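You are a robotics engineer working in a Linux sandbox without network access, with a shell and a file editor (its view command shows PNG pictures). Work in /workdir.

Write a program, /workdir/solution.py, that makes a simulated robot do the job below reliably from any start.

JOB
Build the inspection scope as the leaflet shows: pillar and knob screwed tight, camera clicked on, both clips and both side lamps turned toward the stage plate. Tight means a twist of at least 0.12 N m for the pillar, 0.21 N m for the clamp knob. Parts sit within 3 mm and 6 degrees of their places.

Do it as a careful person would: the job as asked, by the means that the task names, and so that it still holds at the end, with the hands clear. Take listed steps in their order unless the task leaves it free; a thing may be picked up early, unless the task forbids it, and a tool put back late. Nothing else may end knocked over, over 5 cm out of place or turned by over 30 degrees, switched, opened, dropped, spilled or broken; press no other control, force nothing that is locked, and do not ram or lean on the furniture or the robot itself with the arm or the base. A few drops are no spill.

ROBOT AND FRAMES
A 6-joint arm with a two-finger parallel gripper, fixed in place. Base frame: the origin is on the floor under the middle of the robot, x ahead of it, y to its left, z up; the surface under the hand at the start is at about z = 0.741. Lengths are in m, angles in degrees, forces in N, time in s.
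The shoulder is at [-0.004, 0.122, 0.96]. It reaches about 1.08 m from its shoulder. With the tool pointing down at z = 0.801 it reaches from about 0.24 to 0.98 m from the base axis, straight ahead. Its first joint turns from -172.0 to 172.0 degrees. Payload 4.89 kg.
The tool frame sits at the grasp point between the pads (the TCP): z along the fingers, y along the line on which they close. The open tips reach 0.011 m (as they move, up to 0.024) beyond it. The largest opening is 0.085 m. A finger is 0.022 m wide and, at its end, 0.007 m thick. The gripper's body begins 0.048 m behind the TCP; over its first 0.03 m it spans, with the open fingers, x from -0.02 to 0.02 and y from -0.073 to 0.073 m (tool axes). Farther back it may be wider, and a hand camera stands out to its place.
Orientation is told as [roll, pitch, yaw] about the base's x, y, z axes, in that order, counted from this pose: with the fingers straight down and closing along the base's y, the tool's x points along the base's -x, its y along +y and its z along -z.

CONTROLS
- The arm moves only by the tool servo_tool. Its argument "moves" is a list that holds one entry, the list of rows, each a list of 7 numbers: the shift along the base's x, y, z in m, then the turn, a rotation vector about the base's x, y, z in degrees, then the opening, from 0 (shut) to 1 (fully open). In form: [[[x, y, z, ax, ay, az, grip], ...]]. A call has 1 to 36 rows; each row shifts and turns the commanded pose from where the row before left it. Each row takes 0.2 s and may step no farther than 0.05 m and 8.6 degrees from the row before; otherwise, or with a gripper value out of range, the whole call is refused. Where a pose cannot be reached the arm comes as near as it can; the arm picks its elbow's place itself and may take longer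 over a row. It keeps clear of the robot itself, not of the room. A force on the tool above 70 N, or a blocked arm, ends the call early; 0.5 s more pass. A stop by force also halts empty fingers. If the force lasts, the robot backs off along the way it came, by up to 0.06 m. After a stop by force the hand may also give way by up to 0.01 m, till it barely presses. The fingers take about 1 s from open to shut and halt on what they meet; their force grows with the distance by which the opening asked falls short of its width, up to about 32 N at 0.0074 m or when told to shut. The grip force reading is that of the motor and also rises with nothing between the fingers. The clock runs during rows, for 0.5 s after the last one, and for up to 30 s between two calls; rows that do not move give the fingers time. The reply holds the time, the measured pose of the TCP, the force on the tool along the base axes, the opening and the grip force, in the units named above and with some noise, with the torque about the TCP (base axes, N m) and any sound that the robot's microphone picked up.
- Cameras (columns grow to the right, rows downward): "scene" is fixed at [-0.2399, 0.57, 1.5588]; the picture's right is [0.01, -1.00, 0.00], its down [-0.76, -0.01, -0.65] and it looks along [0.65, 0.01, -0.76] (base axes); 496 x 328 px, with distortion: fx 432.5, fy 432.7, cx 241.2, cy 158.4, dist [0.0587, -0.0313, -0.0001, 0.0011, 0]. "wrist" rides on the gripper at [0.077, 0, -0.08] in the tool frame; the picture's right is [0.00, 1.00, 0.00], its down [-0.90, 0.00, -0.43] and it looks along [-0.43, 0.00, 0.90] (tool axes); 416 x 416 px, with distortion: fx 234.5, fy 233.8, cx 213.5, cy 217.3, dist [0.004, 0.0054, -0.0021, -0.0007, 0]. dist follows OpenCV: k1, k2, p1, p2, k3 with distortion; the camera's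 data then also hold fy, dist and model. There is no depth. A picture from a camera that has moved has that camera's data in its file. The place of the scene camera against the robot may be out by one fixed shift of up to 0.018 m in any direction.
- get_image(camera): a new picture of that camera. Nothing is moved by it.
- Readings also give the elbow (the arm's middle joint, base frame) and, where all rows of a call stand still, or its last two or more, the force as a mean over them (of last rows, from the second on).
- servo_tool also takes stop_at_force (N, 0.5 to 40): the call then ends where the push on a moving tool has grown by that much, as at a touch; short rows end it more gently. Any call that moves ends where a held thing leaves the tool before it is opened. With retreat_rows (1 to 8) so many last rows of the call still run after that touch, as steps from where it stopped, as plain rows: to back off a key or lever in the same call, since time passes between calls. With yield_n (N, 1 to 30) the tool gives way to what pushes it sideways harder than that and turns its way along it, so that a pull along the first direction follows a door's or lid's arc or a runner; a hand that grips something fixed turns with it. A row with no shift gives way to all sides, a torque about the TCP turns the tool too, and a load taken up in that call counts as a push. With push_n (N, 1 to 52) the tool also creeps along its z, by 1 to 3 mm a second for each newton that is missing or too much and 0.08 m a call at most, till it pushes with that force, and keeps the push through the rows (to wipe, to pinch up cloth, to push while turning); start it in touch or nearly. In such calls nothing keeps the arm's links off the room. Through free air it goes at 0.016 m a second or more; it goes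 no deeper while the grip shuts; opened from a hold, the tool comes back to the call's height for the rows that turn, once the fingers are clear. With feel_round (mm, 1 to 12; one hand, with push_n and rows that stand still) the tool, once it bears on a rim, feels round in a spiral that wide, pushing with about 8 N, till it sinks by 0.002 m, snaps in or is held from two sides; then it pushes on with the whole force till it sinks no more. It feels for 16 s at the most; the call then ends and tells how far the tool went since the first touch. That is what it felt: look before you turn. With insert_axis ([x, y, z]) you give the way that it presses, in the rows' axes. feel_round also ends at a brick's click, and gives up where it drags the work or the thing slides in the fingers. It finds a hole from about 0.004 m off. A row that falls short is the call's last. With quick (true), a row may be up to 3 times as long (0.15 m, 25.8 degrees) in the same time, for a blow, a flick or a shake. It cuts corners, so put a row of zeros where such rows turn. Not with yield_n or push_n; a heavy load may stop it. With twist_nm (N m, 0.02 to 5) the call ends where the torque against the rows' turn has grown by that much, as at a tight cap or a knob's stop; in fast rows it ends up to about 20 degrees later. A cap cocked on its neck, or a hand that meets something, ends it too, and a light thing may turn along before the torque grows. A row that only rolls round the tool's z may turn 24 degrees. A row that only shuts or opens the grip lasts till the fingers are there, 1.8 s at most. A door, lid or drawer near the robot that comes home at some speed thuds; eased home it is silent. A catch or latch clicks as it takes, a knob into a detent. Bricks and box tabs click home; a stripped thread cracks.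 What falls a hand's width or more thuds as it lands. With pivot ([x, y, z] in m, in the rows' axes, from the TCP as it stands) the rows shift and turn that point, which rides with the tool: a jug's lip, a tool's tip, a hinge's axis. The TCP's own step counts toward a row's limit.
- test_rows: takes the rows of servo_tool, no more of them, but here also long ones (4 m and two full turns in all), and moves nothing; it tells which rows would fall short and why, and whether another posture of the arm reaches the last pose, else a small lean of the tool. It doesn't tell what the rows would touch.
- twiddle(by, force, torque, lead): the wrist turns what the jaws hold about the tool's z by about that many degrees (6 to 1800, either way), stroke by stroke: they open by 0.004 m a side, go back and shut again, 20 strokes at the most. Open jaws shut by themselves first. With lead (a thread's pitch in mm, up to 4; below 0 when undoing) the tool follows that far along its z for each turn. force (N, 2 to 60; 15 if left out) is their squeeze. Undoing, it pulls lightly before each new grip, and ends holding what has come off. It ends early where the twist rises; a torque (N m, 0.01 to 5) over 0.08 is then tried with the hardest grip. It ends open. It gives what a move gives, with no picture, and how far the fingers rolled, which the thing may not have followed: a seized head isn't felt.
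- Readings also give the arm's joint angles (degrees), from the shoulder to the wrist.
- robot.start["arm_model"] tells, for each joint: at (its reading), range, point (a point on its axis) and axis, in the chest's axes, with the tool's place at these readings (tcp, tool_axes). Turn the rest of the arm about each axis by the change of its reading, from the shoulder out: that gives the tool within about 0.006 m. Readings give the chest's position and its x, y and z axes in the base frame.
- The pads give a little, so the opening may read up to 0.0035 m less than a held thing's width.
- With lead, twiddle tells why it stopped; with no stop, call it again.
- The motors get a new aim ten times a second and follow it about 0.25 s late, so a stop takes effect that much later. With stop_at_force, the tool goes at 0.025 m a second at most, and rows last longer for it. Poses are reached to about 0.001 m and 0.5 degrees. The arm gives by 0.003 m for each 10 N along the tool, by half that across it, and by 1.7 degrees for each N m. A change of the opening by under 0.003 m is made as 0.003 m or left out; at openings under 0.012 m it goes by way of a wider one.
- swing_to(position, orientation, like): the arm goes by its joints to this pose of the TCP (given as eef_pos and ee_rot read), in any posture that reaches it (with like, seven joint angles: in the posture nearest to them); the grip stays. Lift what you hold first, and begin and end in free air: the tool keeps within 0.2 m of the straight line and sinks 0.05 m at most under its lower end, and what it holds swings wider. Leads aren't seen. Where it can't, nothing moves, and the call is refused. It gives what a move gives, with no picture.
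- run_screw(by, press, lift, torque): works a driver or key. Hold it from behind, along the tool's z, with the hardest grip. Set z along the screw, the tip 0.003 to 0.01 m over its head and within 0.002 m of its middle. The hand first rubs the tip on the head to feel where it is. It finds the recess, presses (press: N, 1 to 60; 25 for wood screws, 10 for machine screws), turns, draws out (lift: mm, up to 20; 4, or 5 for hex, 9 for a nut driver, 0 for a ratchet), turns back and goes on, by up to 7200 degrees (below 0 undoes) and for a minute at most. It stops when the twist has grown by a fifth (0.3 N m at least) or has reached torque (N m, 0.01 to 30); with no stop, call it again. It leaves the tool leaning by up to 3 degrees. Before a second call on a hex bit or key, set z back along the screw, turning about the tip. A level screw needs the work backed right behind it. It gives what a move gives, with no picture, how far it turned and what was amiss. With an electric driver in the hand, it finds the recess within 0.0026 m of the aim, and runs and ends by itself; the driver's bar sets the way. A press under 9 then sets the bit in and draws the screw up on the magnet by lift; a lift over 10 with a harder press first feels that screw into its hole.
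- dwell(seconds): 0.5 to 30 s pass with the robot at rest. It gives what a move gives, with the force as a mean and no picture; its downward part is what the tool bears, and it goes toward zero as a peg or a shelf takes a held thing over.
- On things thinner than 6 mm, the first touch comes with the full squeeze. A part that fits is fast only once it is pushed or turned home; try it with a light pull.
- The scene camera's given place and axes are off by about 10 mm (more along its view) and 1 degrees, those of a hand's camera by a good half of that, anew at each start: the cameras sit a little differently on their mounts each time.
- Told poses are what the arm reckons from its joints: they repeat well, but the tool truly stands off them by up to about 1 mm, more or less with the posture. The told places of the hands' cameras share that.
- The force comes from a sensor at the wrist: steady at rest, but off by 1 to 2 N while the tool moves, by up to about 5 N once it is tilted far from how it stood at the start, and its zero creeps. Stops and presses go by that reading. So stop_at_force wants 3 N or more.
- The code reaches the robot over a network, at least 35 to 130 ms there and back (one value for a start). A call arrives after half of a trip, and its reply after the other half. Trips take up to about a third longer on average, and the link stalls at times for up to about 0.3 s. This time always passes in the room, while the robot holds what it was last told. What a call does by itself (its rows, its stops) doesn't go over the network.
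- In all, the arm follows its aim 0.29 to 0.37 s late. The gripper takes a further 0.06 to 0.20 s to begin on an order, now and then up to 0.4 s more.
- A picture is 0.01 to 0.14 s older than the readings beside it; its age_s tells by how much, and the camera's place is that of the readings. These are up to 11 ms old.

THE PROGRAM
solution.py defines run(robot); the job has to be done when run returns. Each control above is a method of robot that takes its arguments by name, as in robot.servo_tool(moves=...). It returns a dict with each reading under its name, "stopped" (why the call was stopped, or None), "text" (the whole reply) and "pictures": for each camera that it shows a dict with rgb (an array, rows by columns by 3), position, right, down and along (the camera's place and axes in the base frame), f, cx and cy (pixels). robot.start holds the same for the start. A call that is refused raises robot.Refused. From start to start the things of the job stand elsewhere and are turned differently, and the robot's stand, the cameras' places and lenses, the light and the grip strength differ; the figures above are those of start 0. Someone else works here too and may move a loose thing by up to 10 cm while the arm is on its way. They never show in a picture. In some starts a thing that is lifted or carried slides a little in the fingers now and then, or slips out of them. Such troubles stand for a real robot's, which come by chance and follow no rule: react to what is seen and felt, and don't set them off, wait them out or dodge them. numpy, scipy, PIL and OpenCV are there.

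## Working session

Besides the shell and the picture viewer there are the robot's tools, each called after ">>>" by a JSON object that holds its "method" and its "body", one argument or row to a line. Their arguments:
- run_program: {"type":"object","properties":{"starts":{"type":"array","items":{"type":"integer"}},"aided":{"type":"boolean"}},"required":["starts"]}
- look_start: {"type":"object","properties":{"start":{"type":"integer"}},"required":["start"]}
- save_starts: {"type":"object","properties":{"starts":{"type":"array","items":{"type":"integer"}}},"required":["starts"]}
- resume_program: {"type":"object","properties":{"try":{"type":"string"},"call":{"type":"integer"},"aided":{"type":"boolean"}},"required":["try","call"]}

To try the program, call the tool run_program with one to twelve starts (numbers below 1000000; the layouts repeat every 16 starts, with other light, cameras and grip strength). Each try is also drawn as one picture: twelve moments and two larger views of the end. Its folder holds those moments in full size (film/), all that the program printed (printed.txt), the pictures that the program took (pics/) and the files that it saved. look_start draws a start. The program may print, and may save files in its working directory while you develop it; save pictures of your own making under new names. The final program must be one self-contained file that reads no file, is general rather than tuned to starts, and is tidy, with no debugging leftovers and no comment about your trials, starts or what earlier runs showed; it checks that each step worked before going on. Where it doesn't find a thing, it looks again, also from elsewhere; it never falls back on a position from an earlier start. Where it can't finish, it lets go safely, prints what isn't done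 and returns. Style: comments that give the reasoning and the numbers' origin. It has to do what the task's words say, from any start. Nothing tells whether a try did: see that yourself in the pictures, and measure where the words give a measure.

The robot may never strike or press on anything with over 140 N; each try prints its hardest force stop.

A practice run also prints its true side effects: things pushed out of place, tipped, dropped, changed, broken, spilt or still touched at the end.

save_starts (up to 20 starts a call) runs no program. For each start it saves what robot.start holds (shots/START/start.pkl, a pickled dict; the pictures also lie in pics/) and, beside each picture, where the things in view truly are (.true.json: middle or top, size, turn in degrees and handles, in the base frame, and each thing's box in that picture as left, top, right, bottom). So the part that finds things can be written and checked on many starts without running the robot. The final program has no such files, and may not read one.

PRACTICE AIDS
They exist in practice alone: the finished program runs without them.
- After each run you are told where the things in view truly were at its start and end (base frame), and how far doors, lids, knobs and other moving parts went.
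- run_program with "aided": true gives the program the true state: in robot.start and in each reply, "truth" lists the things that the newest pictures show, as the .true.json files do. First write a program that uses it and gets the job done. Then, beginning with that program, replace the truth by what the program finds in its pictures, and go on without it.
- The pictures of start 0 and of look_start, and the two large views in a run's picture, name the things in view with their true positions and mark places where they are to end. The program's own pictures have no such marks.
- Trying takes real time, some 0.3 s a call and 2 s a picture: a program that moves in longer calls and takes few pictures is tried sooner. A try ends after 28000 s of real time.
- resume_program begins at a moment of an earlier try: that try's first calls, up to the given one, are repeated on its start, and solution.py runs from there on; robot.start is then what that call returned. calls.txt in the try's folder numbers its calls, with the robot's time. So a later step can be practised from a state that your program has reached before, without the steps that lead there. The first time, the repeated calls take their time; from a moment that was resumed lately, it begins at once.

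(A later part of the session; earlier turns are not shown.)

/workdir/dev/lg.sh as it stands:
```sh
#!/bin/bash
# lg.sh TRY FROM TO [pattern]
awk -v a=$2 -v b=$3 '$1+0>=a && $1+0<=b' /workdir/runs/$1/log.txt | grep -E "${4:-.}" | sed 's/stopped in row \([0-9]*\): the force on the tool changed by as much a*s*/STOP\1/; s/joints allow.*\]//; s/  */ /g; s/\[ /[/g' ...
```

```bash
cd /workdir && cat src/40_fit.py src/45_find.py
```

```text
# ---------------------------------------------------------------- pictures, and fitting shapes to them

class View:
    """A picture with its camera. told is the camera's pose as the robot gives it, mount the
    correction to that, and blind the pixels that the fingers cover."""

    def __init__(self, picture, mount=None, blind=None):
        axes = np.array([picture["right"], picture["down"], picture["along"]], float).T
        self.told = pose(picture["position"], Rotation.from_matrix(axes).as_matrix())
        self.T = self.told if mount is None else self.told @ mount
        self.rgb = np.asarray(picture["rgb"], np.uint8)
        self.focal = np.array([picture["f"], picture.get("fy", picture["f"])], float)
        self.centre = np.array([picture["cx"], picture["cy"]], float) - 0.5      # counted from pixel middles
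        self.dist = np.array(picture.get("dist", np.zeros(5)), float)
        self.smooth = cv2.GaussianBlur(self.rgb.astype(np.float32), (0, 0), 0.6)
        self.blind = np.zeros(self.rgb.shape[:2], bool) if blind is None else blind
        self.drawn = {}

    @property
    def eye(self):
        return self.T[:3, 3]

    def ridges(self):
        """For eight directions, how clearly an edge runs across that direction near each pixel."""
        level = self.smooth.mean(2, keepdims=True) + 25
        gx, gy = (cv2.Sobel(self.smooth, -1, k, 1 - k) / 8 / level for k in (1, 0))
        power = np.array([((gx * np.cos(a) + gy * np.sin(a)) ** 2).sum(2) for a in np.arange(8) * np.pi / 8])
        maps = power / (power + 3 * np.roll(power, 4, 0) + 0.05 ** 2) * ~self.blind
        return np.array([cv2.GaussianBlur(m, (0, 0), 1.1) for m in maps.astype(np.float32)])

    def pixels(self, c):
        """Pixels of points given in the camera's frame."""
        depth = np.maximum(c[..., 2], 1e-3)
        x, y = np.clip(c[..., 0] / depth, -1.8, 1.8), np.clip(c[..., 1] / depth, -1.8, 1.8)
        k1, k2, p1, p2, k3 = self.dist
        r = np.minimum(x * x + y * y, 2.2)
        g = 1 + r * (k1 + r * (k2 + r * k3))
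        return np.stack([x * g + 2 * p1 * x * y + p2 * (r + 2 * x * x),
                         y * g + 2 * p2 * x * y + p1 * (r + 2 * y * y)], -1) * self.focal + self.centre

    def project(self, points):
        return self.pixels(apply(inv(self.T), points))

    def shows(self, uv, border=3):
        h, w = self.blind.shape
        u, v = np.round(uv[..., 0]).astype(int), np.round(uv[..., 1]).astype(int)
        inside = (u >= border) & (u < w - border) & (v >= border) & (v < h - border)
        return inside & ~self.blind[np.clip(v, 0, h - 1), np.clip(u, 0, w - 1)]


def sample(image, uv):
    """The image's values at an array of pixel places."""
    flat = uv.reshape(-1, 2).astype(np.float32)
    padded = np.r_[flat, np.zeros((-len(flat) % 512 + 512, 2), np.float32)].reshape(-1, 512, 2)
    values = cv2.remap(image, padded, None, cv2.INTER_LINEAR, borderMode=cv2.BORDER_REPLICATE)
    return values.reshape((-1,) + image.shape[2:])[:len(flat)].reshape(uv.shape[:-1] + image.shape[2:])


class Body:
    """A shape at a pose."""

    def __init__(self, shape, T, name=""):
        self.shape, self.T, self.name = shape, T, name
        self.likeness, self.doubted, self.views = 0.0, False, []

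    @property
    def middle(self):
        return apply(self.T, self.shape.middle)

    def hides(self, eye, points):
        back = inv(self.T)
        return self.shape.hides(apply(back, eye), apply(back, points))


class Edges:
    """The edge points of a body that a view shows: index into the shape, pixel, normal in the
    picture (outward on the outline), and whether the point is on an outline."""

    def __init__(self, index, uv, normal, outline):
        self.index, self.uv, self.normal, self.outline = index, uv, normal, outline


def visible_edges(view, body, others=(), spacing=2.5):
    s, C = body.shape, inv(view.T) @ body.T
    eye = inv(C)[:3, 3]
    sight = eye - s.points
    front1, front2 = (sight * s.n1).sum(1) > 0, (sight * s.n2).sum(1) > 0
    i = np.nonzero((front1 != front2) | (s.sharp & front1 & front2))[0]
    c = apply(C, s.points[i])
    uv = view.pixels(c)
    along = view.pixels(c + s.tangents[i] @ C[:3, :3].T * 0.1 * MM) - uv
    size = np.linalg.norm(along, axis=1) * s.lengths[i] / (0.1 * MM)
    keep = (s.lottery[i] < size / spacing) & view.shows(uv) & (c[:, 2] > 0.02)
    keep[keep] = ~s.hides(eye, s.points[i[keep]])
    for other in others:
        keep[keep] = ~other.hides(view.eye, apply(body.T, s.points[i[keep]]))
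    i, c, uv, along = i[keep], c[keep], uv[keep], unit(along[keep])
    normal = np.c_[along[:, 1], -along[:, 0]]
    outward = view.pixels(c + (s.n1[i] + s.n2[i]) @ C[:3, :3].T * 0.1 * MM) - uv
    normal *= np.where((normal * outward).sum(1) < 0, -1.0, 1.0)[:, None]
    return Edges(i, uv, normal, (front1 != front2)[i])


def claimed(view, e, others):
    """Which edge points lie along an edge of one of the other bodies, and so prove nothing."""
    taken = np.zeros(len(e.uv), bool)
    for other in others:
        key = id(other.shape), (inv(view.T) @ other.T).tobytes()
        if key not in view.drawn:
            theirs = visible_edges(view, other, spacing=1.5)
            view.drawn[key] = cKDTree(theirs.uv), np.r_[theirs.normal, [(0, 0)]]
        tree, normals = view.drawn[key]
        nearest = tree.query(e.uv, distance_upper_bound=2.5)[1]
        taken |= np.abs((normals[nearest] * e.normal).sum(1)) > 0.97
    return taken


def steps_across(view, e, reach):
    """Looks along each edge point's normal. Gives the offsets (pixels) and contrasts of the
    three strongest steps of colour within reach."""
    t = np.arange(-reach - 1.0, reach + 1.01, 0.5)
    line = e.uv[:, None] + e.normal[:, None] * t[None, :, None]
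    side = e.normal[:, None, ::-1] * (0.8, -0.8)
    profile = (sample(view.smooth, line + side) + sample(view.smooth, line - side)) / 2
    slope = np.linalg.norm(profile[:, 2:] - profile[:, :-2], axis=2)
    level = profile[:, 1:-1].mean(2)
    left, mid, right = slope[:, :-2], slope[:, 1:-1], slope[:, 2:]
    contrast = mid / (level[:, 1:-1] + 25.0) * ((mid > left) & (mid >= right)) * view.shows(line[:, 2:-2], 1)
    offset = t[2:-2] + 0.25 * np.clip((left - right) / np.minimum(left - 2 * mid + right, -1e-6), -1, 1)
    best = np.argsort(-contrast, axis=1)[:, :3]
    return np.take_along_axis(offset, best, 1), np.take_along_axis(contrast, best, 1)


class Match:
    """A body's edges in one view, with the steps of colour near them."""

    def __init__(self, view, body, others, reach):
        self.view, self.body = view, body
        self.e = visible_edges(view, body, others)
        self.points = body.shape.points[self.e.index]
        self.offsets, contrast = steps_across(view, self.e, reach)
        self.trust = contrast ** 2 / (contrast ** 2 + 0.07 ** 2)      # grain alone gives about 0.02

    def equations(self, scale):
        """Residuals (pixels) to the likeliest step, their weights, and their derivatives by a
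        small step of the body and of the camera, each in its own axes."""
        C = inv(self.view.T) @ self.body.T
        c = apply(C, self.points)
        shifted = ((self.view.pixels(c) - self.e.uv) * self.e.normal).sum(1)
        residuals = self.offsets - shifted[:, None]
        weights = self.trust / (1 + (residuals / scale) ** 2) ** 2
        k = np.arange(len(c)), weights.argmax(1)
        g = self.e.normal * self.view.focal / c[:, 2:]
        g = np.c_[g, -(g * c[:, :2]).sum(1) / c[:, 2]]
        gb = g @ C[:3, :3]
        return residuals[k], weights[k], np.c_[gb, np.cross(self.points, gb)], -np.c_[g, np.cross(c, g)]


# Neighbouring edge points share their errors, so each counts as if it were good to a pixel only.
def spread(mm, degrees):
    """The weight matrix of a belief about a pose: its spreads along and about the body's axes."""
    return np.diag(1 / np.r_[np.ones(3) * mm * MM, np.radians(np.ones(3) * degrees)] ** 2)


def carried(S):
    """The matrix that turns a small step of a body into that of a frame S riding on it."""
    back = S[:3, :3].T
    return np.block([[back, back @ np.cross(S[:3, 3], np.eye(3))], [np.zeros((3, 3)), back]])


def spread_about(frame, body, mm, degrees):
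    """The same for spreads along and about the axes of another frame."""
    A = carried(inv(body.T) @ frame)
    return A.T @ spread(mm, degrees) @ A


def fit(body, views, others=(), weight=None, belief=None, reaches=(6, 3, 2), riders=()):
    """Moves the body, and the riders with it, until their edges lie on the pictures' edges, held
    toward the believed pose by weight. Gives the share of the edge points that found their edge."""
    belief = body.T if belief is None else belief
    weight = spread(10, 20) if weight is None else weight
    group = [body, *riders]
    seats = [np.eye(4)] + [inv(body.T) @ b.T for b in riders]
    for reach in reaches:
        matches = [(Match(view, b, [*others, *(o for o in group if o is not b)], reach), carried(S))
                   for view in views for b, S in zip(group, seats)]
        for scale in np.geomspace(reach, reach / 2.5, 4):
            H, g = weight.copy(), -weight @ step_between(belief, body.T)
            for m, A in matches:
                r, w, J, _ = m.equations(scale)
                H += ((J @ A).T * w) @ J @ A
                g += ((J @ A).T * w) @ r
            T = twisted(body.T, np.linalg.solve(H, g))
            for b, S in zip(group, seats):
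                b.T = T @ S
    found = np.concatenate([np.zeros(0)] + [m.equations(1.2)[1] for m, _ in matches])
    return float(found.sum() / max(len(found), 12))


def scan(shape, poses, shifts, views, keep):
    """Tries a shape at each pose with each shift, and gives the few whose edges meet the most edges."""
    ranked = []
    for T in poses:
        score, count = np.zeros(len(shifts)), 10
        for view in views:
            e = visible_edges(view, Body(shape, T), spacing=4)
            uv = view.project(apply(T, shape.points[e.index]) + shifts[:, None])
            u, v = np.moveaxis(np.clip(uv.round().astype(int), 0, np.array(view.blind.shape[::-1]) - 1), -1, 0)
            direction = np.round(np.arctan2(e.normal[:, 1], e.normal[:, 0]) * 8 / np.pi).astype(int) % 8
            score += (view.ridges[direction, v, u] * view.shows(uv)).sum(1)
            count += len(e.index)
        ranked.append((-score.max() / count, len(ranked), moved(T, shifts[score.argmax()])))
    return [T for _, _, T in sorted(ranked)[:keep]]


def lattice(a, b, reach, pitch):
    """Shifts on a square grid along two axes."""
    steps = np.arange(-reach, reach + pitch / 2, pitch)
    return (steps[:, None, None] * a + steps[:, None] * b).reshape(-1, 3)


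# ---------------------------------------------------------------- finding things

def ramp(x, zero, one):
    return np.clip((x - zero) / (one - zero), 0, 1)


def tints(rgb):
    """Log brightness, log green/red and log blue/green. Light and colour cast only add to these."""
    r, g, b = cv2.split(cv2.GaussianBlur(rgb.astype(np.float32), (0, 0), 0.9) + 4)
    return np.dstack([np.log((r + g + b) / 3), np.log(g / r), np.log(b / g)])


def mat_tint(views):
    """The tints of the mat, the only large teal thing, as one camera shows them."""
    t = np.concatenate([tints(v.rgb)[~v.blind] for v in views])
    return np.median(t[(t[:, 1] > 0.15) & (np.abs(t[:, 2]) < 0.22)], axis=0)


def paint(view, mat):
    """Gives the view a map for each colour, from 0 to 1. The numbers are tints measured against the mat's."""
    light, a, c = cv2.split(tints(view.rgb) - mat.astype(np.float32))

    def near(a0, c0, inner, outer):
        return ramp(np.hypot(a - a0, c - c0), outer, inner)

    teal = cv2.resize(near(0, 0, 0.07, 0.14) * ~view.blind, None, None, 1 / 8, 1 / 8, cv2.INTER_AREA)
    lit, share = (cv2.GaussianBlur(m, (0, 0), 6) for m in (teal * cv2.resize(light, teal.shape[::-1]), teal))
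    shade = light - cv2.resize(lit / (share + 0.02), light.shape[::-1])      # against the mat nearby

    # Steel is a mirror: greyish, and unlike its surroundings on every side. Printed lines and the
    # borders of large things are not steel.
    n = int(np.clip(6.5 / max(view.eye[2] - MAT_LEVEL, 0.1), 18, 45))       # about 28 mm, in pixels
    wide, fine = (tints(cv2.medianBlur(view.rgb, size)) for size in (n * 3 // 2 | 1, 5))

    def unlike(difference):
        d = np.abs(difference)
        return np.maximum(ramp(d[..., 0], 0.04, 0.14), ramp(np.hypot(d[..., 1], d[..., 2]), 0.02, 0.06))

    around, (h, w) = np.pad(wide, ((n, n), (n, n), (0, 0)), "edge"), light.shape
    sides = [(round(n + n * np.sin(t)), round(n + n * np.cos(t))) for t in np.arange(8) * np.pi / 4]
    odd = np.min([unlike(fine - around[i:i + h, j:j + w]) for i, j in sides], axis=0)
    border = unlike(cv2.morphologyEx(wide, cv2.MORPH_GRADIENT, np.ones((3, 3), np.uint8)) / 1.5)
    grey = near(-0.33, -0.04, 0.17, 0.33) * ramp(shade, -0.9, -0.6)
    view.colours = {
        "teal": near(0, 0, 0.07, 0.14),
        "wood": near(-0.6, -0.32, 0.08, 0.16),
        "tray": near(-0.31, 0, 0.03, 0.06) * ramp(light, -0.6, -0.3),
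        "white": near(-0.36, -0.06, 0.04, 0.08) * ramp(light, -0.1, 0.25),
        "lit": np.maximum(near(-0.36, -0.06, 0.04, 0.08) * ramp(light, -0.3, 0), near(-0.45, -0.56, 0.12, 0.22)),
        "black": near(-0.3, 0, 0.15, 0.3) * ramp(shade, -0.15, -0.45),
        "blue": ramp(c, 0.1, 0.2),
        "brass": ramp(c, -0.45, -0.65) * ramp(a, -1.1, -0.9),
        "red": ramp(a, -0.75, -0.95) * ramp(c, -0.5, -0.35),
        "steel": grey * odd * (1 - border),
        "wire": grey * np.maximum(odd, unlike(tints(view.rgb) - fine)),
    }
    view.colours = {name: m.astype(np.float32) for name, m in view.colours.items()}
    return view


def silhouette(view, body, first_solid=0):
    """The pixels that a body covers, from one of its solids on."""
    mask = np.zeros(view.blind.shape, np.uint8)
    c = apply(inv(view.T) @ body.T, body.shape.triangles[body.shape.triangle_solid >= first_solid])
    c = c[(c[:, :, 2].min(1) > 0.02) & (np.linalg.det(c) < 0)]
    for corners in np.round(view.pixels(c) * 8).astype(np.int32):
        cv2.fillConvexPoly(mask, corners, 1, shift=3)
    return mask


def find_rectangle(views, inside, outside, size, around, reach, pitch, yaws):
    """The level rectangle that holds the most of one colour and the least of the others, within
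    reach of a pose and at its height."""
    steps = np.arange(-reach, reach, pitch)
    grid = apply(around, np.stack([*np.meshgrid(steps, steps), np.zeros((len(steps),) * 2)], -1))
    votes, count = 0.0, 0.3
    for view in views:
        c = apply(inv(view.T), grid)
        uv = view.pixels(c)
        seen = view.shows(uv) & (c[..., 2] > 0.05)
        votes += seen * sample(view.colours[inside] - sum(view.colours[name] for name in outside), uv)
        count += seen
    votes, found = (votes / count).astype(np.float32), []
    for yaw in yaws:
        M = cv2.getRotationMatrix2D((reach / pitch,) * 2, float(yaw), 1)
        box = tuple(int(n) | 1 for n in np.asarray(size) / pitch)
        _, best, _, at = cv2.minMaxLoc(cv2.blur(cv2.warpAffine(votes, M, votes.shape), box, borderType=cv2.BORDER_CONSTANT))
        found.append((best, yaw, *(cv2.invertAffineTransform(M) @ (*at, 1) * pitch - reach)))
    best, yaw, x, y = max(found)
    return around @ shift(x, y) @ turn(Z, yaw), best


def showing(body, views, most=4):
    """The nearest views that show most of a body."""
    points = apply(body.T, body.shape.skin[::max(1, len(body.shape.skin) // 30)])
    ranked = []
    for view in views:
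        share = view.shows(view.project(points)).mean() * (apply(inv(view.T), body.middle)[2] > 0.03)
        if share > 0.4:
            ranked.append((np.linalg.norm(view.eye - body.middle) / share, len(ranked), view))
    return [view for _, _, view in sorted(ranked)[:most]]


def reaches_for(body, views, doubt):
    """Search ranges in pixels, from one that covers a doubt in metres down to the finest."""
    first = np.clip(doubt * views[0].focal[0] / np.linalg.norm(views[0].eye - body.middle), 3, 20)
    return tuple(np.geomspace(first, 2, 2 + int(np.log(first / 2) / 0.55)).round())


def edges_found(body, views, others, rivals=()):
    """For each solid of a body, how many of its edge points lie on an edge that runs the right
    way, and how many were sought. The edges of rivals don't count."""
    edges = np.zeros((2, len(body.shape.colours)))
    for view in views:
        m = Match(view, body, others, 2)
        residuals, weights = m.equations(1.3)[:2]
        at, n = m.e.uv + m.e.normal * residuals[:, None], m.e.normal
        across, along = (((sample(view.smooth, at + d) - sample(view.smooth, at - d)) ** 2).sum(1)
                         for d in (n * 0.8, n[:, ::-1] * (0.8, -0.8)))
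        own = ~claimed(view, m.e, rivals)
        np.add.at(edges[0], body.shape.solid[m.e.index], own * weights * across / (across + 2 * along + 1e-3))
        np.add.at(edges[1], body.shape.solid[m.e.index], own)
    return edges


def sharpness(body, views, others=()):
    """The share of a body's edges that are found. It serves where the hand's shade spoils the colours."""
    found, sought = edges_found(body, views, others).sum(1)
    return float(found / (sought + 5))


def likeness(body, views, others=()):
    """How well views bear a body out, from 0 to 1: each of its solids must have its edges and its colour."""
    s = body.shape
    edges, colours = edges_found(body, views, others, others), np.zeros((2, len(s.colours)))
    pick = np.arange(0, len(s.skin), max(1, len(s.skin) // 150))
    for view in views:
        eye, points = apply(inv(body.T), view.eye), apply(body.T, s.skin[pick])
        uv = view.project(points)
        seen = ((unit(eye - s.skin[pick]) * s.skin_normals[pick]).sum(1) > 0.3) & view.shows(uv)
        seen[seen] = ~s.hides(eye, s.skin[pick[seen]])
        for other in others:
            seen[seen] = ~other.hides(view.eye, points[seen])
        for k, name in enumerate(s.colours):
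            values = sample(view.colours[name], uv[seen & (s.skin_solid[pick] == k)])
            colours[:, k] += values.sum(), len(values)
    if not edges[1].any():
        return 0.0
    scores = (edges[0] / (edges[1] + 3) + 0.02) * (0.15 + 0.85 * ramp((colours[0] + 0.4) / (colours[1] + 1), 0, 0.5))
    return float(np.exp(np.average(np.log(scores), weights=np.sqrt(edges[1]))))


def neighbours(body, bodies, reach=0.12):
    return [b for b in bodies if b is not body and b.shape is not MAT
            and np.linalg.norm(b.middle - body.middle) < b.shape.radius + body.shape.radius + reach]


class Finder:
    """Searches a stretch of the bench in a set of views. Colours, looked up at several heights, give
    the likely places of a shape in each of its resting poses; its edges then decide between them."""
    PITCH = 3 * MM
    HEIGHTS = np.array([0, 6, 12, 20, 30, 45, 65, 90, 120]) * MM

    def __init__(self, views, mat, middle=(0, -0.04), half=(0.51, 0.34)):
        self.views, self.mat = views, mat
        xs, ys = (np.arange(m - h, m + h, self.PITCH) for m, h in zip(middle, half))
        self.grid = np.stack([*np.meshgrid(xs, ys), np.zeros((len(ys), len(xs)))], -1)
        self.free = [v.shows(np.moveaxis(np.indices(v.blind.shape)[::-1], 0, -1)).astype(np.float32) for v in views]
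        self.known, self.places = [], {}

    def explain(self, body, slab=False):
        """Takes a known body's pixels out of the evidence, but for a slab that things may lie on."""
        self.known.append(body)
        for view, free in zip(self.views, self.free):
            mask = silhouette(view, body, int(slab))
            free[cv2.dilate(mask, np.ones((3, 3), np.uint8)) > 0] = 0

    def evidence(self, colour, level):
        if level not in self.places:
            c = [apply(inv(v.T) @ self.mat, self.grid + Z * self.HEIGHTS[level]) for v in self.views]
            self.places[level] = [(v.pixels(p).astype(np.float32), (p[..., 2] > 0.05) * 0.1 / (p * p).sum(-1))
                                  for v, p in zip(self.views, c)]
        total, count = 0.0, 0.25
        for view, free, (uv, weight) in zip(self.views, self.free, self.places[level]):
            total += weight * cv2.remap(view.colours[colour] * free, uv, None, cv2.INTER_LINEAR)
            count += weight * cv2.remap(free, uv, None, cv2.INTER_LINEAR)
        return (total / count).astype(np.float32)

    def template(self, shape, rest):
        """(x, y, level, colour, weight): points on the shape count for it, points just beside it against."""
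        skin, normals = apply(rest, shape.skin), shape.skin_normals @ rest[:3, :3].T
        names = shape.colours[shape.skin_solid]
        upper = np.nonzero(normals[:, 2] > -0.3)[0]
        on = upper[np.linspace(0, len(upper) - 1, 36).astype(int)]
        inner = skin[on] - normals[on] * 2 * MM
        near = cKDTree(skin[:, :2])
        low, high = skin.min(0)[:2] - 0.012, skin.max(0)[:2] + 0.012
        beside = np.stack(np.meshgrid(*(np.arange(a, b, 2 * MM) for a, b in zip(low, high))), -1).reshape(-1, 2)
        distance, nearest = near.query(beside)
        ring = np.nonzero((distance > 6 * MM) & (distance < 9 * MM))[0]
        ring = ring[np.linspace(0, len(ring) - 1, 24).astype(int)]
        tops = [skin[i, 2].max() for i in near.query_ball_point(skin[nearest[ring], :2], 4 * MM)]
        rows = [(*p, name, 1 / 36) for p, name in zip(inner, names[on])]
        rows += [(*p, z, name, -0.7 / 24) for p, z, name in zip(beside[ring], tops, names[nearest[ring]])]
        return [(x, y, int(np.abs(self.HEIGHTS - z).argmin()), name, w) for x, y, z, name, w in rows]

    def guesses(self, shape, rests, spots):
        """Poses on the mat's level at the likeliest spots, a few for each."""
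        pad, maps, layers, poses = 50, {}, [], []
        rows, columns = self.grid.shape[:2]
        for rest, yaws in rests:
            template = self.template(shape, rest)
            for _, _, level, colour, _ in template:
                if (colour, level) not in maps:
                    maps[colour, level] = np.pad(self.evidence(colour, level), pad)
            for yaw in yaws:
                R, score = turn(Z, yaw), np.zeros((rows, columns), np.float32)
                for x, y, level, colour, weight in template:
                    j, i = np.round(R[:2, :2] @ (x, y) / self.PITCH).astype(int) + pad
                    score += np.float32(weight) * maps[colour, level][i:i + rows, j:j + columns]
                layers.append(score)
                poses.append(R @ rest)
        best, found = functools.reduce(np.maximum, layers), []
        floor = max(0.06, 0.3 * best.max())
        for _ in range(spots):
            i, j = np.unravel_index(best.argmax(), best.shape)
            if best[i, j] < floor:
                break
            window = np.s_[max(i - 3, 0):i + 4, max(j - 3, 0):j + 4]
            peaks, kept = np.array([layer[window].max() for layer in layers]), []
            for k in np.argsort(-peaks):
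                if peaks[k] > 0.6 * peaks.max() and len(kept) < 8 and all(turn_between(poses[k], T) > 35 for T in kept):
                    kept.append(poses[k])
                    place = self.grid[window].reshape(-1, 3)[layers[k][window].argmax()]
                    found.append(self.mat @ moved(poses[k], place))
            best[max(i - 5, 0):i + 6, max(j - 5, 0):j + 6] = 0
        return found

    def find(self, name, shape, rests, floor, spots=4):
        """Bodies that may be this part, the likeliest first, each with its likeness.
        floor: the terrain of what it may lie on."""
        found = []
        for T in self.guesses(shape, rests, spots):
            body = Body(shape, floor.carrying(shape, T), name)
            views, others = showing(body, self.views), neighbours(body, self.known)
            if views:
                fit(body, views, others, spread_about(pose(body.middle), body, (6, 6, 1.5), (3, 3, 15)),
                    reaches=reaches_for(body, views, 0.016 if shape.radius > 0.06 else 0.006))
                body.likeness = likeness(body, views, others)
                found.append(body)
        return sorted(found, key=lambda b: -b.likeness)


def front_first(camera, views):
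    """The camera's pose with its label toward -y, and how clearly the views show that. The label
    is a light band 29 mm up one face, and a dark port lies 22.5 mm up the face opposite."""
    def mark(face, view, width, height):
        u, v = np.meshgrid(np.linspace(-width, width, 12), np.linspace(-1.5, 1.5, 3))
        patches = [view.project(apply(face, np.dstack([u, 0 * u - 23, v + z]) * MM)) for z in (height, 37, 15)]
        if unit(view.eye - apply(face, (0, -0.023, 0.026))) @ -face[:3, 1] < 0.3 or not view.shows(np.array(patches)).all():
            return np.nan
        middle, above, below = (np.log(sample(view.smooth, p)[..., 1].mean() + 5) for p in patches)
        return np.median([middle - above, middle - below, 0])

    def seen(marks):
        marks = [m for m in marks if not np.isnan(m)]
        return np.mean(marks) if marks else 0.0

    faces = [camera.T @ turn(Z, 90 * k) for k in range(4)]
    scores = np.array([seen(mark(faces[k], v, 12, 29) for v in views) - seen(mark(faces[k - 2], v, 4.5, 22.5) for v in views)
                       for k in range(4)])
    return faces[scores.argmax()], scores.max() - np.sort(scores)[-2]
```

```bash
cd /workdir && ls runs/023_start24 | grep -v "^o_\|^state"; ls runs/023_start24/film runs/023_start24/pics | head -30; for r in 24 28 30; do echo "# $r"; grep -E "confirm (clip|lamp|camera|lens|adapter)" runs/023_start$r/log.txt | cut -c1-110; done; dev/lg.sh 023_start30 215 540 "PRINT|examine|recov|plan|took|take" 150
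```

```text
calls.txt
film
film.png
log.txt
pics
printed.txt
solution.py
runs/023_start24/film:
00_0s.png
01_53s.png
02_90s.png
03_145s.png
04_213s.png
05_409s.png
06_580s.png
07_805s.png
08_1145s.png
09_1340s.png
10_1567s.png
11_1794s.png

runs/023_start24/pics:
000_scene.json
000_scene.png
000_wrist.json
000_wrist.png
002_wrist.json
002_wrist.png
005_wrist.json
005_wrist.png
007_wrist.json
007_wrist.png
010_wrist.json
010_wrist.png
012_wrist.json
012_wrist.png
015_wrist.json
# 24
263 confirm clip True 0.56 [-0.2  -0.42  0.33 -0.19 -0.27 -0.68]
294 confirm clip True 0.60 [ 0.34  0.29  0.31  0.65 -0.55 -0.06]
396 confirm lens arm True 0.69 [-0.17  0.73  0.83  2.74  0.82  0.05]
601 confirm lamp True 0.56 [-0.49  0.64  0.01  0.8   0.63 -0.98]
634 confirm lamp True 0.59 [ -0.07  -1.06   0.59  -2.15   2.76 134.6 ]
647 confirm lamp True 0.57 [-1.69 -1.54  0.28 -0.69  4.04 68.14]
660 confirm lamp True 0.49 [-0.45  0.13  0.64  0.66  2.95 -0.18]
701 confirm lens True 0.62 [ 0.77  0.48 -0.13  0.36 -0.13 59.21]
733 confirm adapter True 0.72 [ 1.09  0.6  -0.37  0.42 -0.35 45.96]
781 confirm camera True 0.73 [ 0.92  0.04 -1.2   0.14  0.02 -0.36]
# 28
386 confirm clip True 0.66 [-0.16 -0.18  0.24 -0.18 -0.45 -0.09]
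417 confirm clip True 0.57 [-0.08  0.2   0.62  0.26  0.33 -0.41]
547 confirm lens arm True 0.64 [0.06 0.53 1.13 3.18 0.79 0.25]
954 confirm lamp True 0.55 [-0.22  0.82  1.18  1.37  1.06 -0.24]
987 confirm lamp True 0.59 [  0.01  -1.09   0.43  -0.96   2.11 165.32]
1000 confirm lamp True 0.54 [ -0.5   -1.06   0.57  -0.86   1.89 131.62]
1013 confirm lamp True 0.51 [ -0.94  -0.24   0.61  -0.03   1.3  104.64]
1026 confirm lamp True 0.56 [-1.21 -0.97  0.86  0.25  1.79 84.8 ]
1039 confirm lamp True 0.53 [-1.25 -0.35  0.76 -0.29  3.2  56.05]
1052 confirm lamp True 0.52 [-0.53 -1.36  0.48 -2.27  3.01 26.09]
1065 confirm lamp True 0.56 [-0.98 -0.72  0.57 -0.78  4.38 -1.01]
1104 confirm lens True 0.59 [  0.37   0.8    0.78  -0.12  -0.23 150.54]
1137 confirm adapter True 0.64 [   0.24    0.44    0.45    0.66    0.17 -150.8 ]
1180 confirm camera True 0.75 [ 0.15 -0.04 -0.14 -0.02 -0.4   0.13]
# 30
368 confirm clip True 0.63 [ 0.41 -0.23 -0.08 -0.27 -0.69  0.07]
535 confirm clip True 0.53 [ 0.2   1.56 -0.43  2.07 -1.39  0.3 ]
639 confirm lens arm True 0.60 [ 0.05  0.54  0.8   2.84  0.78 -0.51]
834 confirm lamp True 0.50 [ 0.05  1.29  0.12  1.73  2.24 -0.14]
870 confirm lamp True 0.45 [ -0.35   0.24  -0.17   0.77  -0.7  162.78]
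888 confirm lamp True 0.50 [ -0.28  -0.09   0.46  -1.47   2.38 110.8 ]
901 confirm lamp True 0.43 [-1.65 -1.75 -0.06 -1.5   3.41 54.92]
918 confirm lamp True 0.50 [-0.52 -1.54  0.35 -2.06  1.75 -2.07]
960 confirm lens True 0.58 [ -0.08   1.15  -0.    -0.02   0.2  119.68]
993 confirm adapter True 0.57 [  -0.07    1.22   -1.08    0.23   -0.15 -149.11]
1039 confirm camera True 0.74 [ 0.52  0.52 -1.7  -0.11 -0.27 -0.18]
223 examine adapter True 0.50 [0.3 -0. -0.73 -0.56 -1.03 1.63] tilt 0 [177. 71. 20.]
233 examine clip False 0.24 [0.06 0.17 0.06 -0.24 0.02 0.11] tilt 14 [117. -290. 8.]
233 PRINT clip: things have moved
249 examine clip False 0.34 [1.8 -1.02 1.79 2.23 7.22 1.03] tilt 90 [-69. -331. 2.]
275 examine clip False 0.14 [1.03 1.85 0.9 5.44 -0.76 -0.87] tilt 90 [27. -309. 5.]
283 examine clip False 0.27 [-6.6 10.91 20.68 85.7 18.19 -18.55] tilt 90 [117. -302. 5.]
291 examine clip False 0.15 [0.26 0.86 1.07 2.89 0.39 -0.55] tilt 90 [-20. -309. 5.]
295 examine clip False 0.17 [13.1 0.67 30.66 -177.29 0.03 0.41] tilt 90 [15. -317. 6.]
299 examine clip False 0.17 [0.96 1.44 0.74 5.16 0.24 -0.42] tilt 90 [49. -309. 5.]
315 examine clip False 0.12 [1.69 -1.35 -1.2 -6.81 -0.55 0.35] tilt 73 [285. -353. 1.]
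323 examine clip False 0.11 [10.8 18.52 17.92 175.82 -9.4 -17.34] tilt 14 [183. -356. 5.]
331 examine clip True 0.37 [2.56 1.44 15.05 -179.19 1.48 -2.68] tilt 90 [-69. -332. 3.]
331 recovered clip
341 examine clip True 0.47 [0.11 0.08 0.12 0.28 0.01 -0.8 ] tilt 14 [118. -290. 8.]
341 plan clip 0.9 lean 13/0 True [0. 0. 9.5]
349 took clip w11.1 [-0.02 0. -0.49 0. -0.05 -0. ]
378 examine clip True 0.40 [0.16 0.1 -0.2 -0.12 0.03 0.07] tilt 90 [-69. -331. 2.]
378 plan clip 3.5 lean 0/0 False [0.11 3. 20. ]
383 take/fetch [299.4 447.3 773.4] F [-0.7 0.6 1. ] M [-12 -12 5] w20.4 STOP4
385 PRINT clip: the grasp missed
393 examine clip True 0.39 [0.21 0.26 0.43 0.01 -0.37 0.07] tilt 90 [-69. -332. 2.]
403 examine clip True 0.34 [0.08 0.33 -0.27 0.03 -0.32 -0.43] tilt 90 [-69. -331. 2.]
403 plan clip 3.5 lean 0/0 False [0.09 3. 20. ]
410 took clip w10.7 [0.23 0. 0.53 0. -0.16 0. ]
428 examine clip True 0.35 [0.35 0.37 0.33 0.28 -0.35 0.02] tilt 90 [-235. -185. 4.]
428 plan clip 4.0 lean 0/0 False [0.1 3. 20. ]
435 took clip w10.7 [-0.15 0. 0.15 0. 0.03 0. ]
454 examine clip True 0.31 [-0.14 -0.01 0.72 0.04 0.32 0.01] tilt 90 [-81. -254. 4.]
454 plan clip 4.0 lean 0/0 False [0.11 3. 20. ]
461 took clip w10.7 [-0.45 0. 0.33 -0. -0.18 -0. ]
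479 examine clip True 0.30 [-0.17 -0.01 -0.39 0.05 -0.07 0.01] tilt 90 [-80. -255. 4.]
479 plan clip 4.0 lean 0/0 False [0.11 3. 20. ]
486 took clip w10.7 [-0.22 0. 0.22 -0. -0.19 -0. ]
504 examine clip True 0.34 [-0.26 -0.47 -0.13 0.01 -0.15 0.38] tilt 90 [-80. -255. 5.]
504 plan clip 9.3 lean 54/34 True [-0.18 -5. 9.5 ]
511 took clip w10.7 [0.23 0. 0.27 0. -0.04 -0. ]
```

```bash
cd /workdir && python - <<'E'
import cv2,numpy as np
fs=[233,341,378,428,454,479,504]
import glob
ims=[cv2.imread('runs/023_start30/o_%04d.png'%f) for f in fs]
ims+= [cv2.imread(sorted(glob.glob('runs/023_start30/o_05[12]*.png'))[-1])]
cv2.imwrite('v/a.png',np.vstack([np.hstack(ims[:4]),np.hstack(ims[4:])]))
E
dev/lg.sh 023_start30 410 535 . 150 | head -60
```

```text
410 took clip w10.7 [0.23 0. 0.53 0. -0.16 0. ]
412 sight clip 0.47 [0.89 -0.28 -0.56 -0.04 2.9 0.98]
414 sight clip 0.45 [0.02 0.07 -0.02 -0.01 -1.6 -1.07]
416 set_down/park [297.9 678.8 767.7] F [-0.8 0.4 -0.2] M [-7 -14 5] w10.7 STOP11
428 examine clip True 0.35 [0.35 0.37 0.33 0.28 -0.35 0.02] tilt 90 [-235. -185. 4.]
428 plan clip 4.0 lean 0/0 False [0.1 3. 20. ]
435 took clip w10.7 [-0.15 0. 0.15 0. 0.03 0. ]
437 sight clip 0.46 [0.18 -0.08 -0.2 -0.02 0.18 -0.77]
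440 sight clip 0.29 [-0.1 0.04 0.06 -0. 0.44 0.31]
442 set_down/attempt [327.1 530.3 767.9] F [-0.2 0.4 0.1] M [-4 -7 3] w10.7 STOP11
454 examine clip True 0.31 [-0.14 -0.01 0.72 0.04 0.32 0.01] tilt 90 [-81. -254. 4.]
454 plan clip 4.0 lean 0/0 False [0.11 3. 20. ]
461 took clip w10.7 [-0.45 0. 0.33 -0. -0.18 -0. ]
463 sight clip 0.35 [-0.08 -0.09 0.15 -0.02 -0.42 0.86]
465 sight clip 0.34 [0.04 -0.1 0.03 -0.04 -0.25 0.14]
467 set_down/attempt [326.5 528.4 768. ] F [-0.8 0.4 0.2] M [-7 -17 3] w10.7 STOP11
479 examine clip True 0.30 [-0.17 -0.01 -0.39 0.05 -0.07 0.01] tilt 90 [-80. -255. 4.]
479 plan clip 4.0 lean 0/0 False [0.11 3. 20. ]
486 took clip w10.7 [-0.22 0. 0.22 -0. -0.19 -0. ]
488 sight clip 0.35 [0.13 -0.05 -0.01 -0.04 -0.27 -0.01]
490 sight clip 0.34 [0.13 -0.04 0.01 -0.06 -0.46 -0.4 ]
492 set_down/attempt [327.2 529.2 768.1] F [-0.5 0.5 0.5] M [-9 -10 4] w10.7 STOP10
504 examine clip True 0.34 [-0.26 -0.47 -0.13 0.01 -0.15 0.38] tilt 90 [-80. -255. 5.]
504 plan clip 9.3 lean 54/34 True [-0.18 -5. 9.5 ]
511 took clip w10.7 [0.23 0. 0.27 0. -0.04 -0. ]
513 sight clip 0.35 [-0.06 -0.02 -0.19 -0. -0.15 -0.02]
515 sight clip 0.52 [0.06 -0.07 0.12 -0.01 -0.69 -0.62]
515 aims base [0.1 -0.29 0.17] aim [0. 0. 0.] part [0.04 0.87 22.53 0.69 -0.37] lag [-0.09 -0.03 -0.04 0.06 -0.08 -0.18]
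518 sight clip 0.50 [0.06 0.03 -0.04 0.08 -2.6 -2.97]
518 aims base [-0.24 -0.1 0.2 ] aim [0. 0. 0.] part [0.02 1.48 10.6 2.58 0.08] lag [-0.07 0.09 0.35 -0.01 0. 0.05]
521 sight clip 0.50 [0.13 -0.04 -0.01 0.03 -1.12 -0.35]
521 aims base [0.04 0.26 0. ] aim [0. 0. 0.] part [0.27 -0.21 10.63 0.95 0.22] lag [0.31 -0.19 0.13 -0.06 0.11 0.16]
522 pass_rim/lower [449.3 591. 796.2] F [-2.1 0.2 -1.5] M [-2 -33 -4] w10.7 
523 pass_rim/lower [449.1 591.1 794.7] F [-2.8 -0.8 4.3] M [5 -38 -5] w10.7 
524 pass_rim/lower [449.3 591.1 796.4] F [-2.2 0.3 -1.5] M [-1 -34 -8] w10.7 
525 pass_rim/lower [449. 590. 796.6] F [-2.3 0.2 -1.6] M [1 -37 -6] w10.7 
526 pass_rim/lower [448.8 590.1 794.7] F [-2.2 -0.3 2.9] M [-1 -26 -2] w10.7 
527 pass_rim/lower [449. 590.3 796.5] F [-2.1 0. -2. ] M [6 -36 -4] w10.7 
528 pass_rim/lower [449.8 592.1 796.6] F [-2. -0.5 -2. ] M [12 -32 -2] w10.7 
529 pass_rim/lower [450.5 592.4 793.4] F [-0. 0.7 1.3] M [11 -42 -4] w10.7 
530 lower/attempt [450.8 592.3 787.2] F [0.9 1.3 5. ] M [6 -37 -6] w10.7 STOP13
530 home [0.13 0.89 -0.27] [3.15 1.13 6.23]
535 confirm clip True 0.53 [0.2 1.56 -0.43 2.07 -1.39 0.3 ]
535 ===== 6 ring lamp t=1154
```

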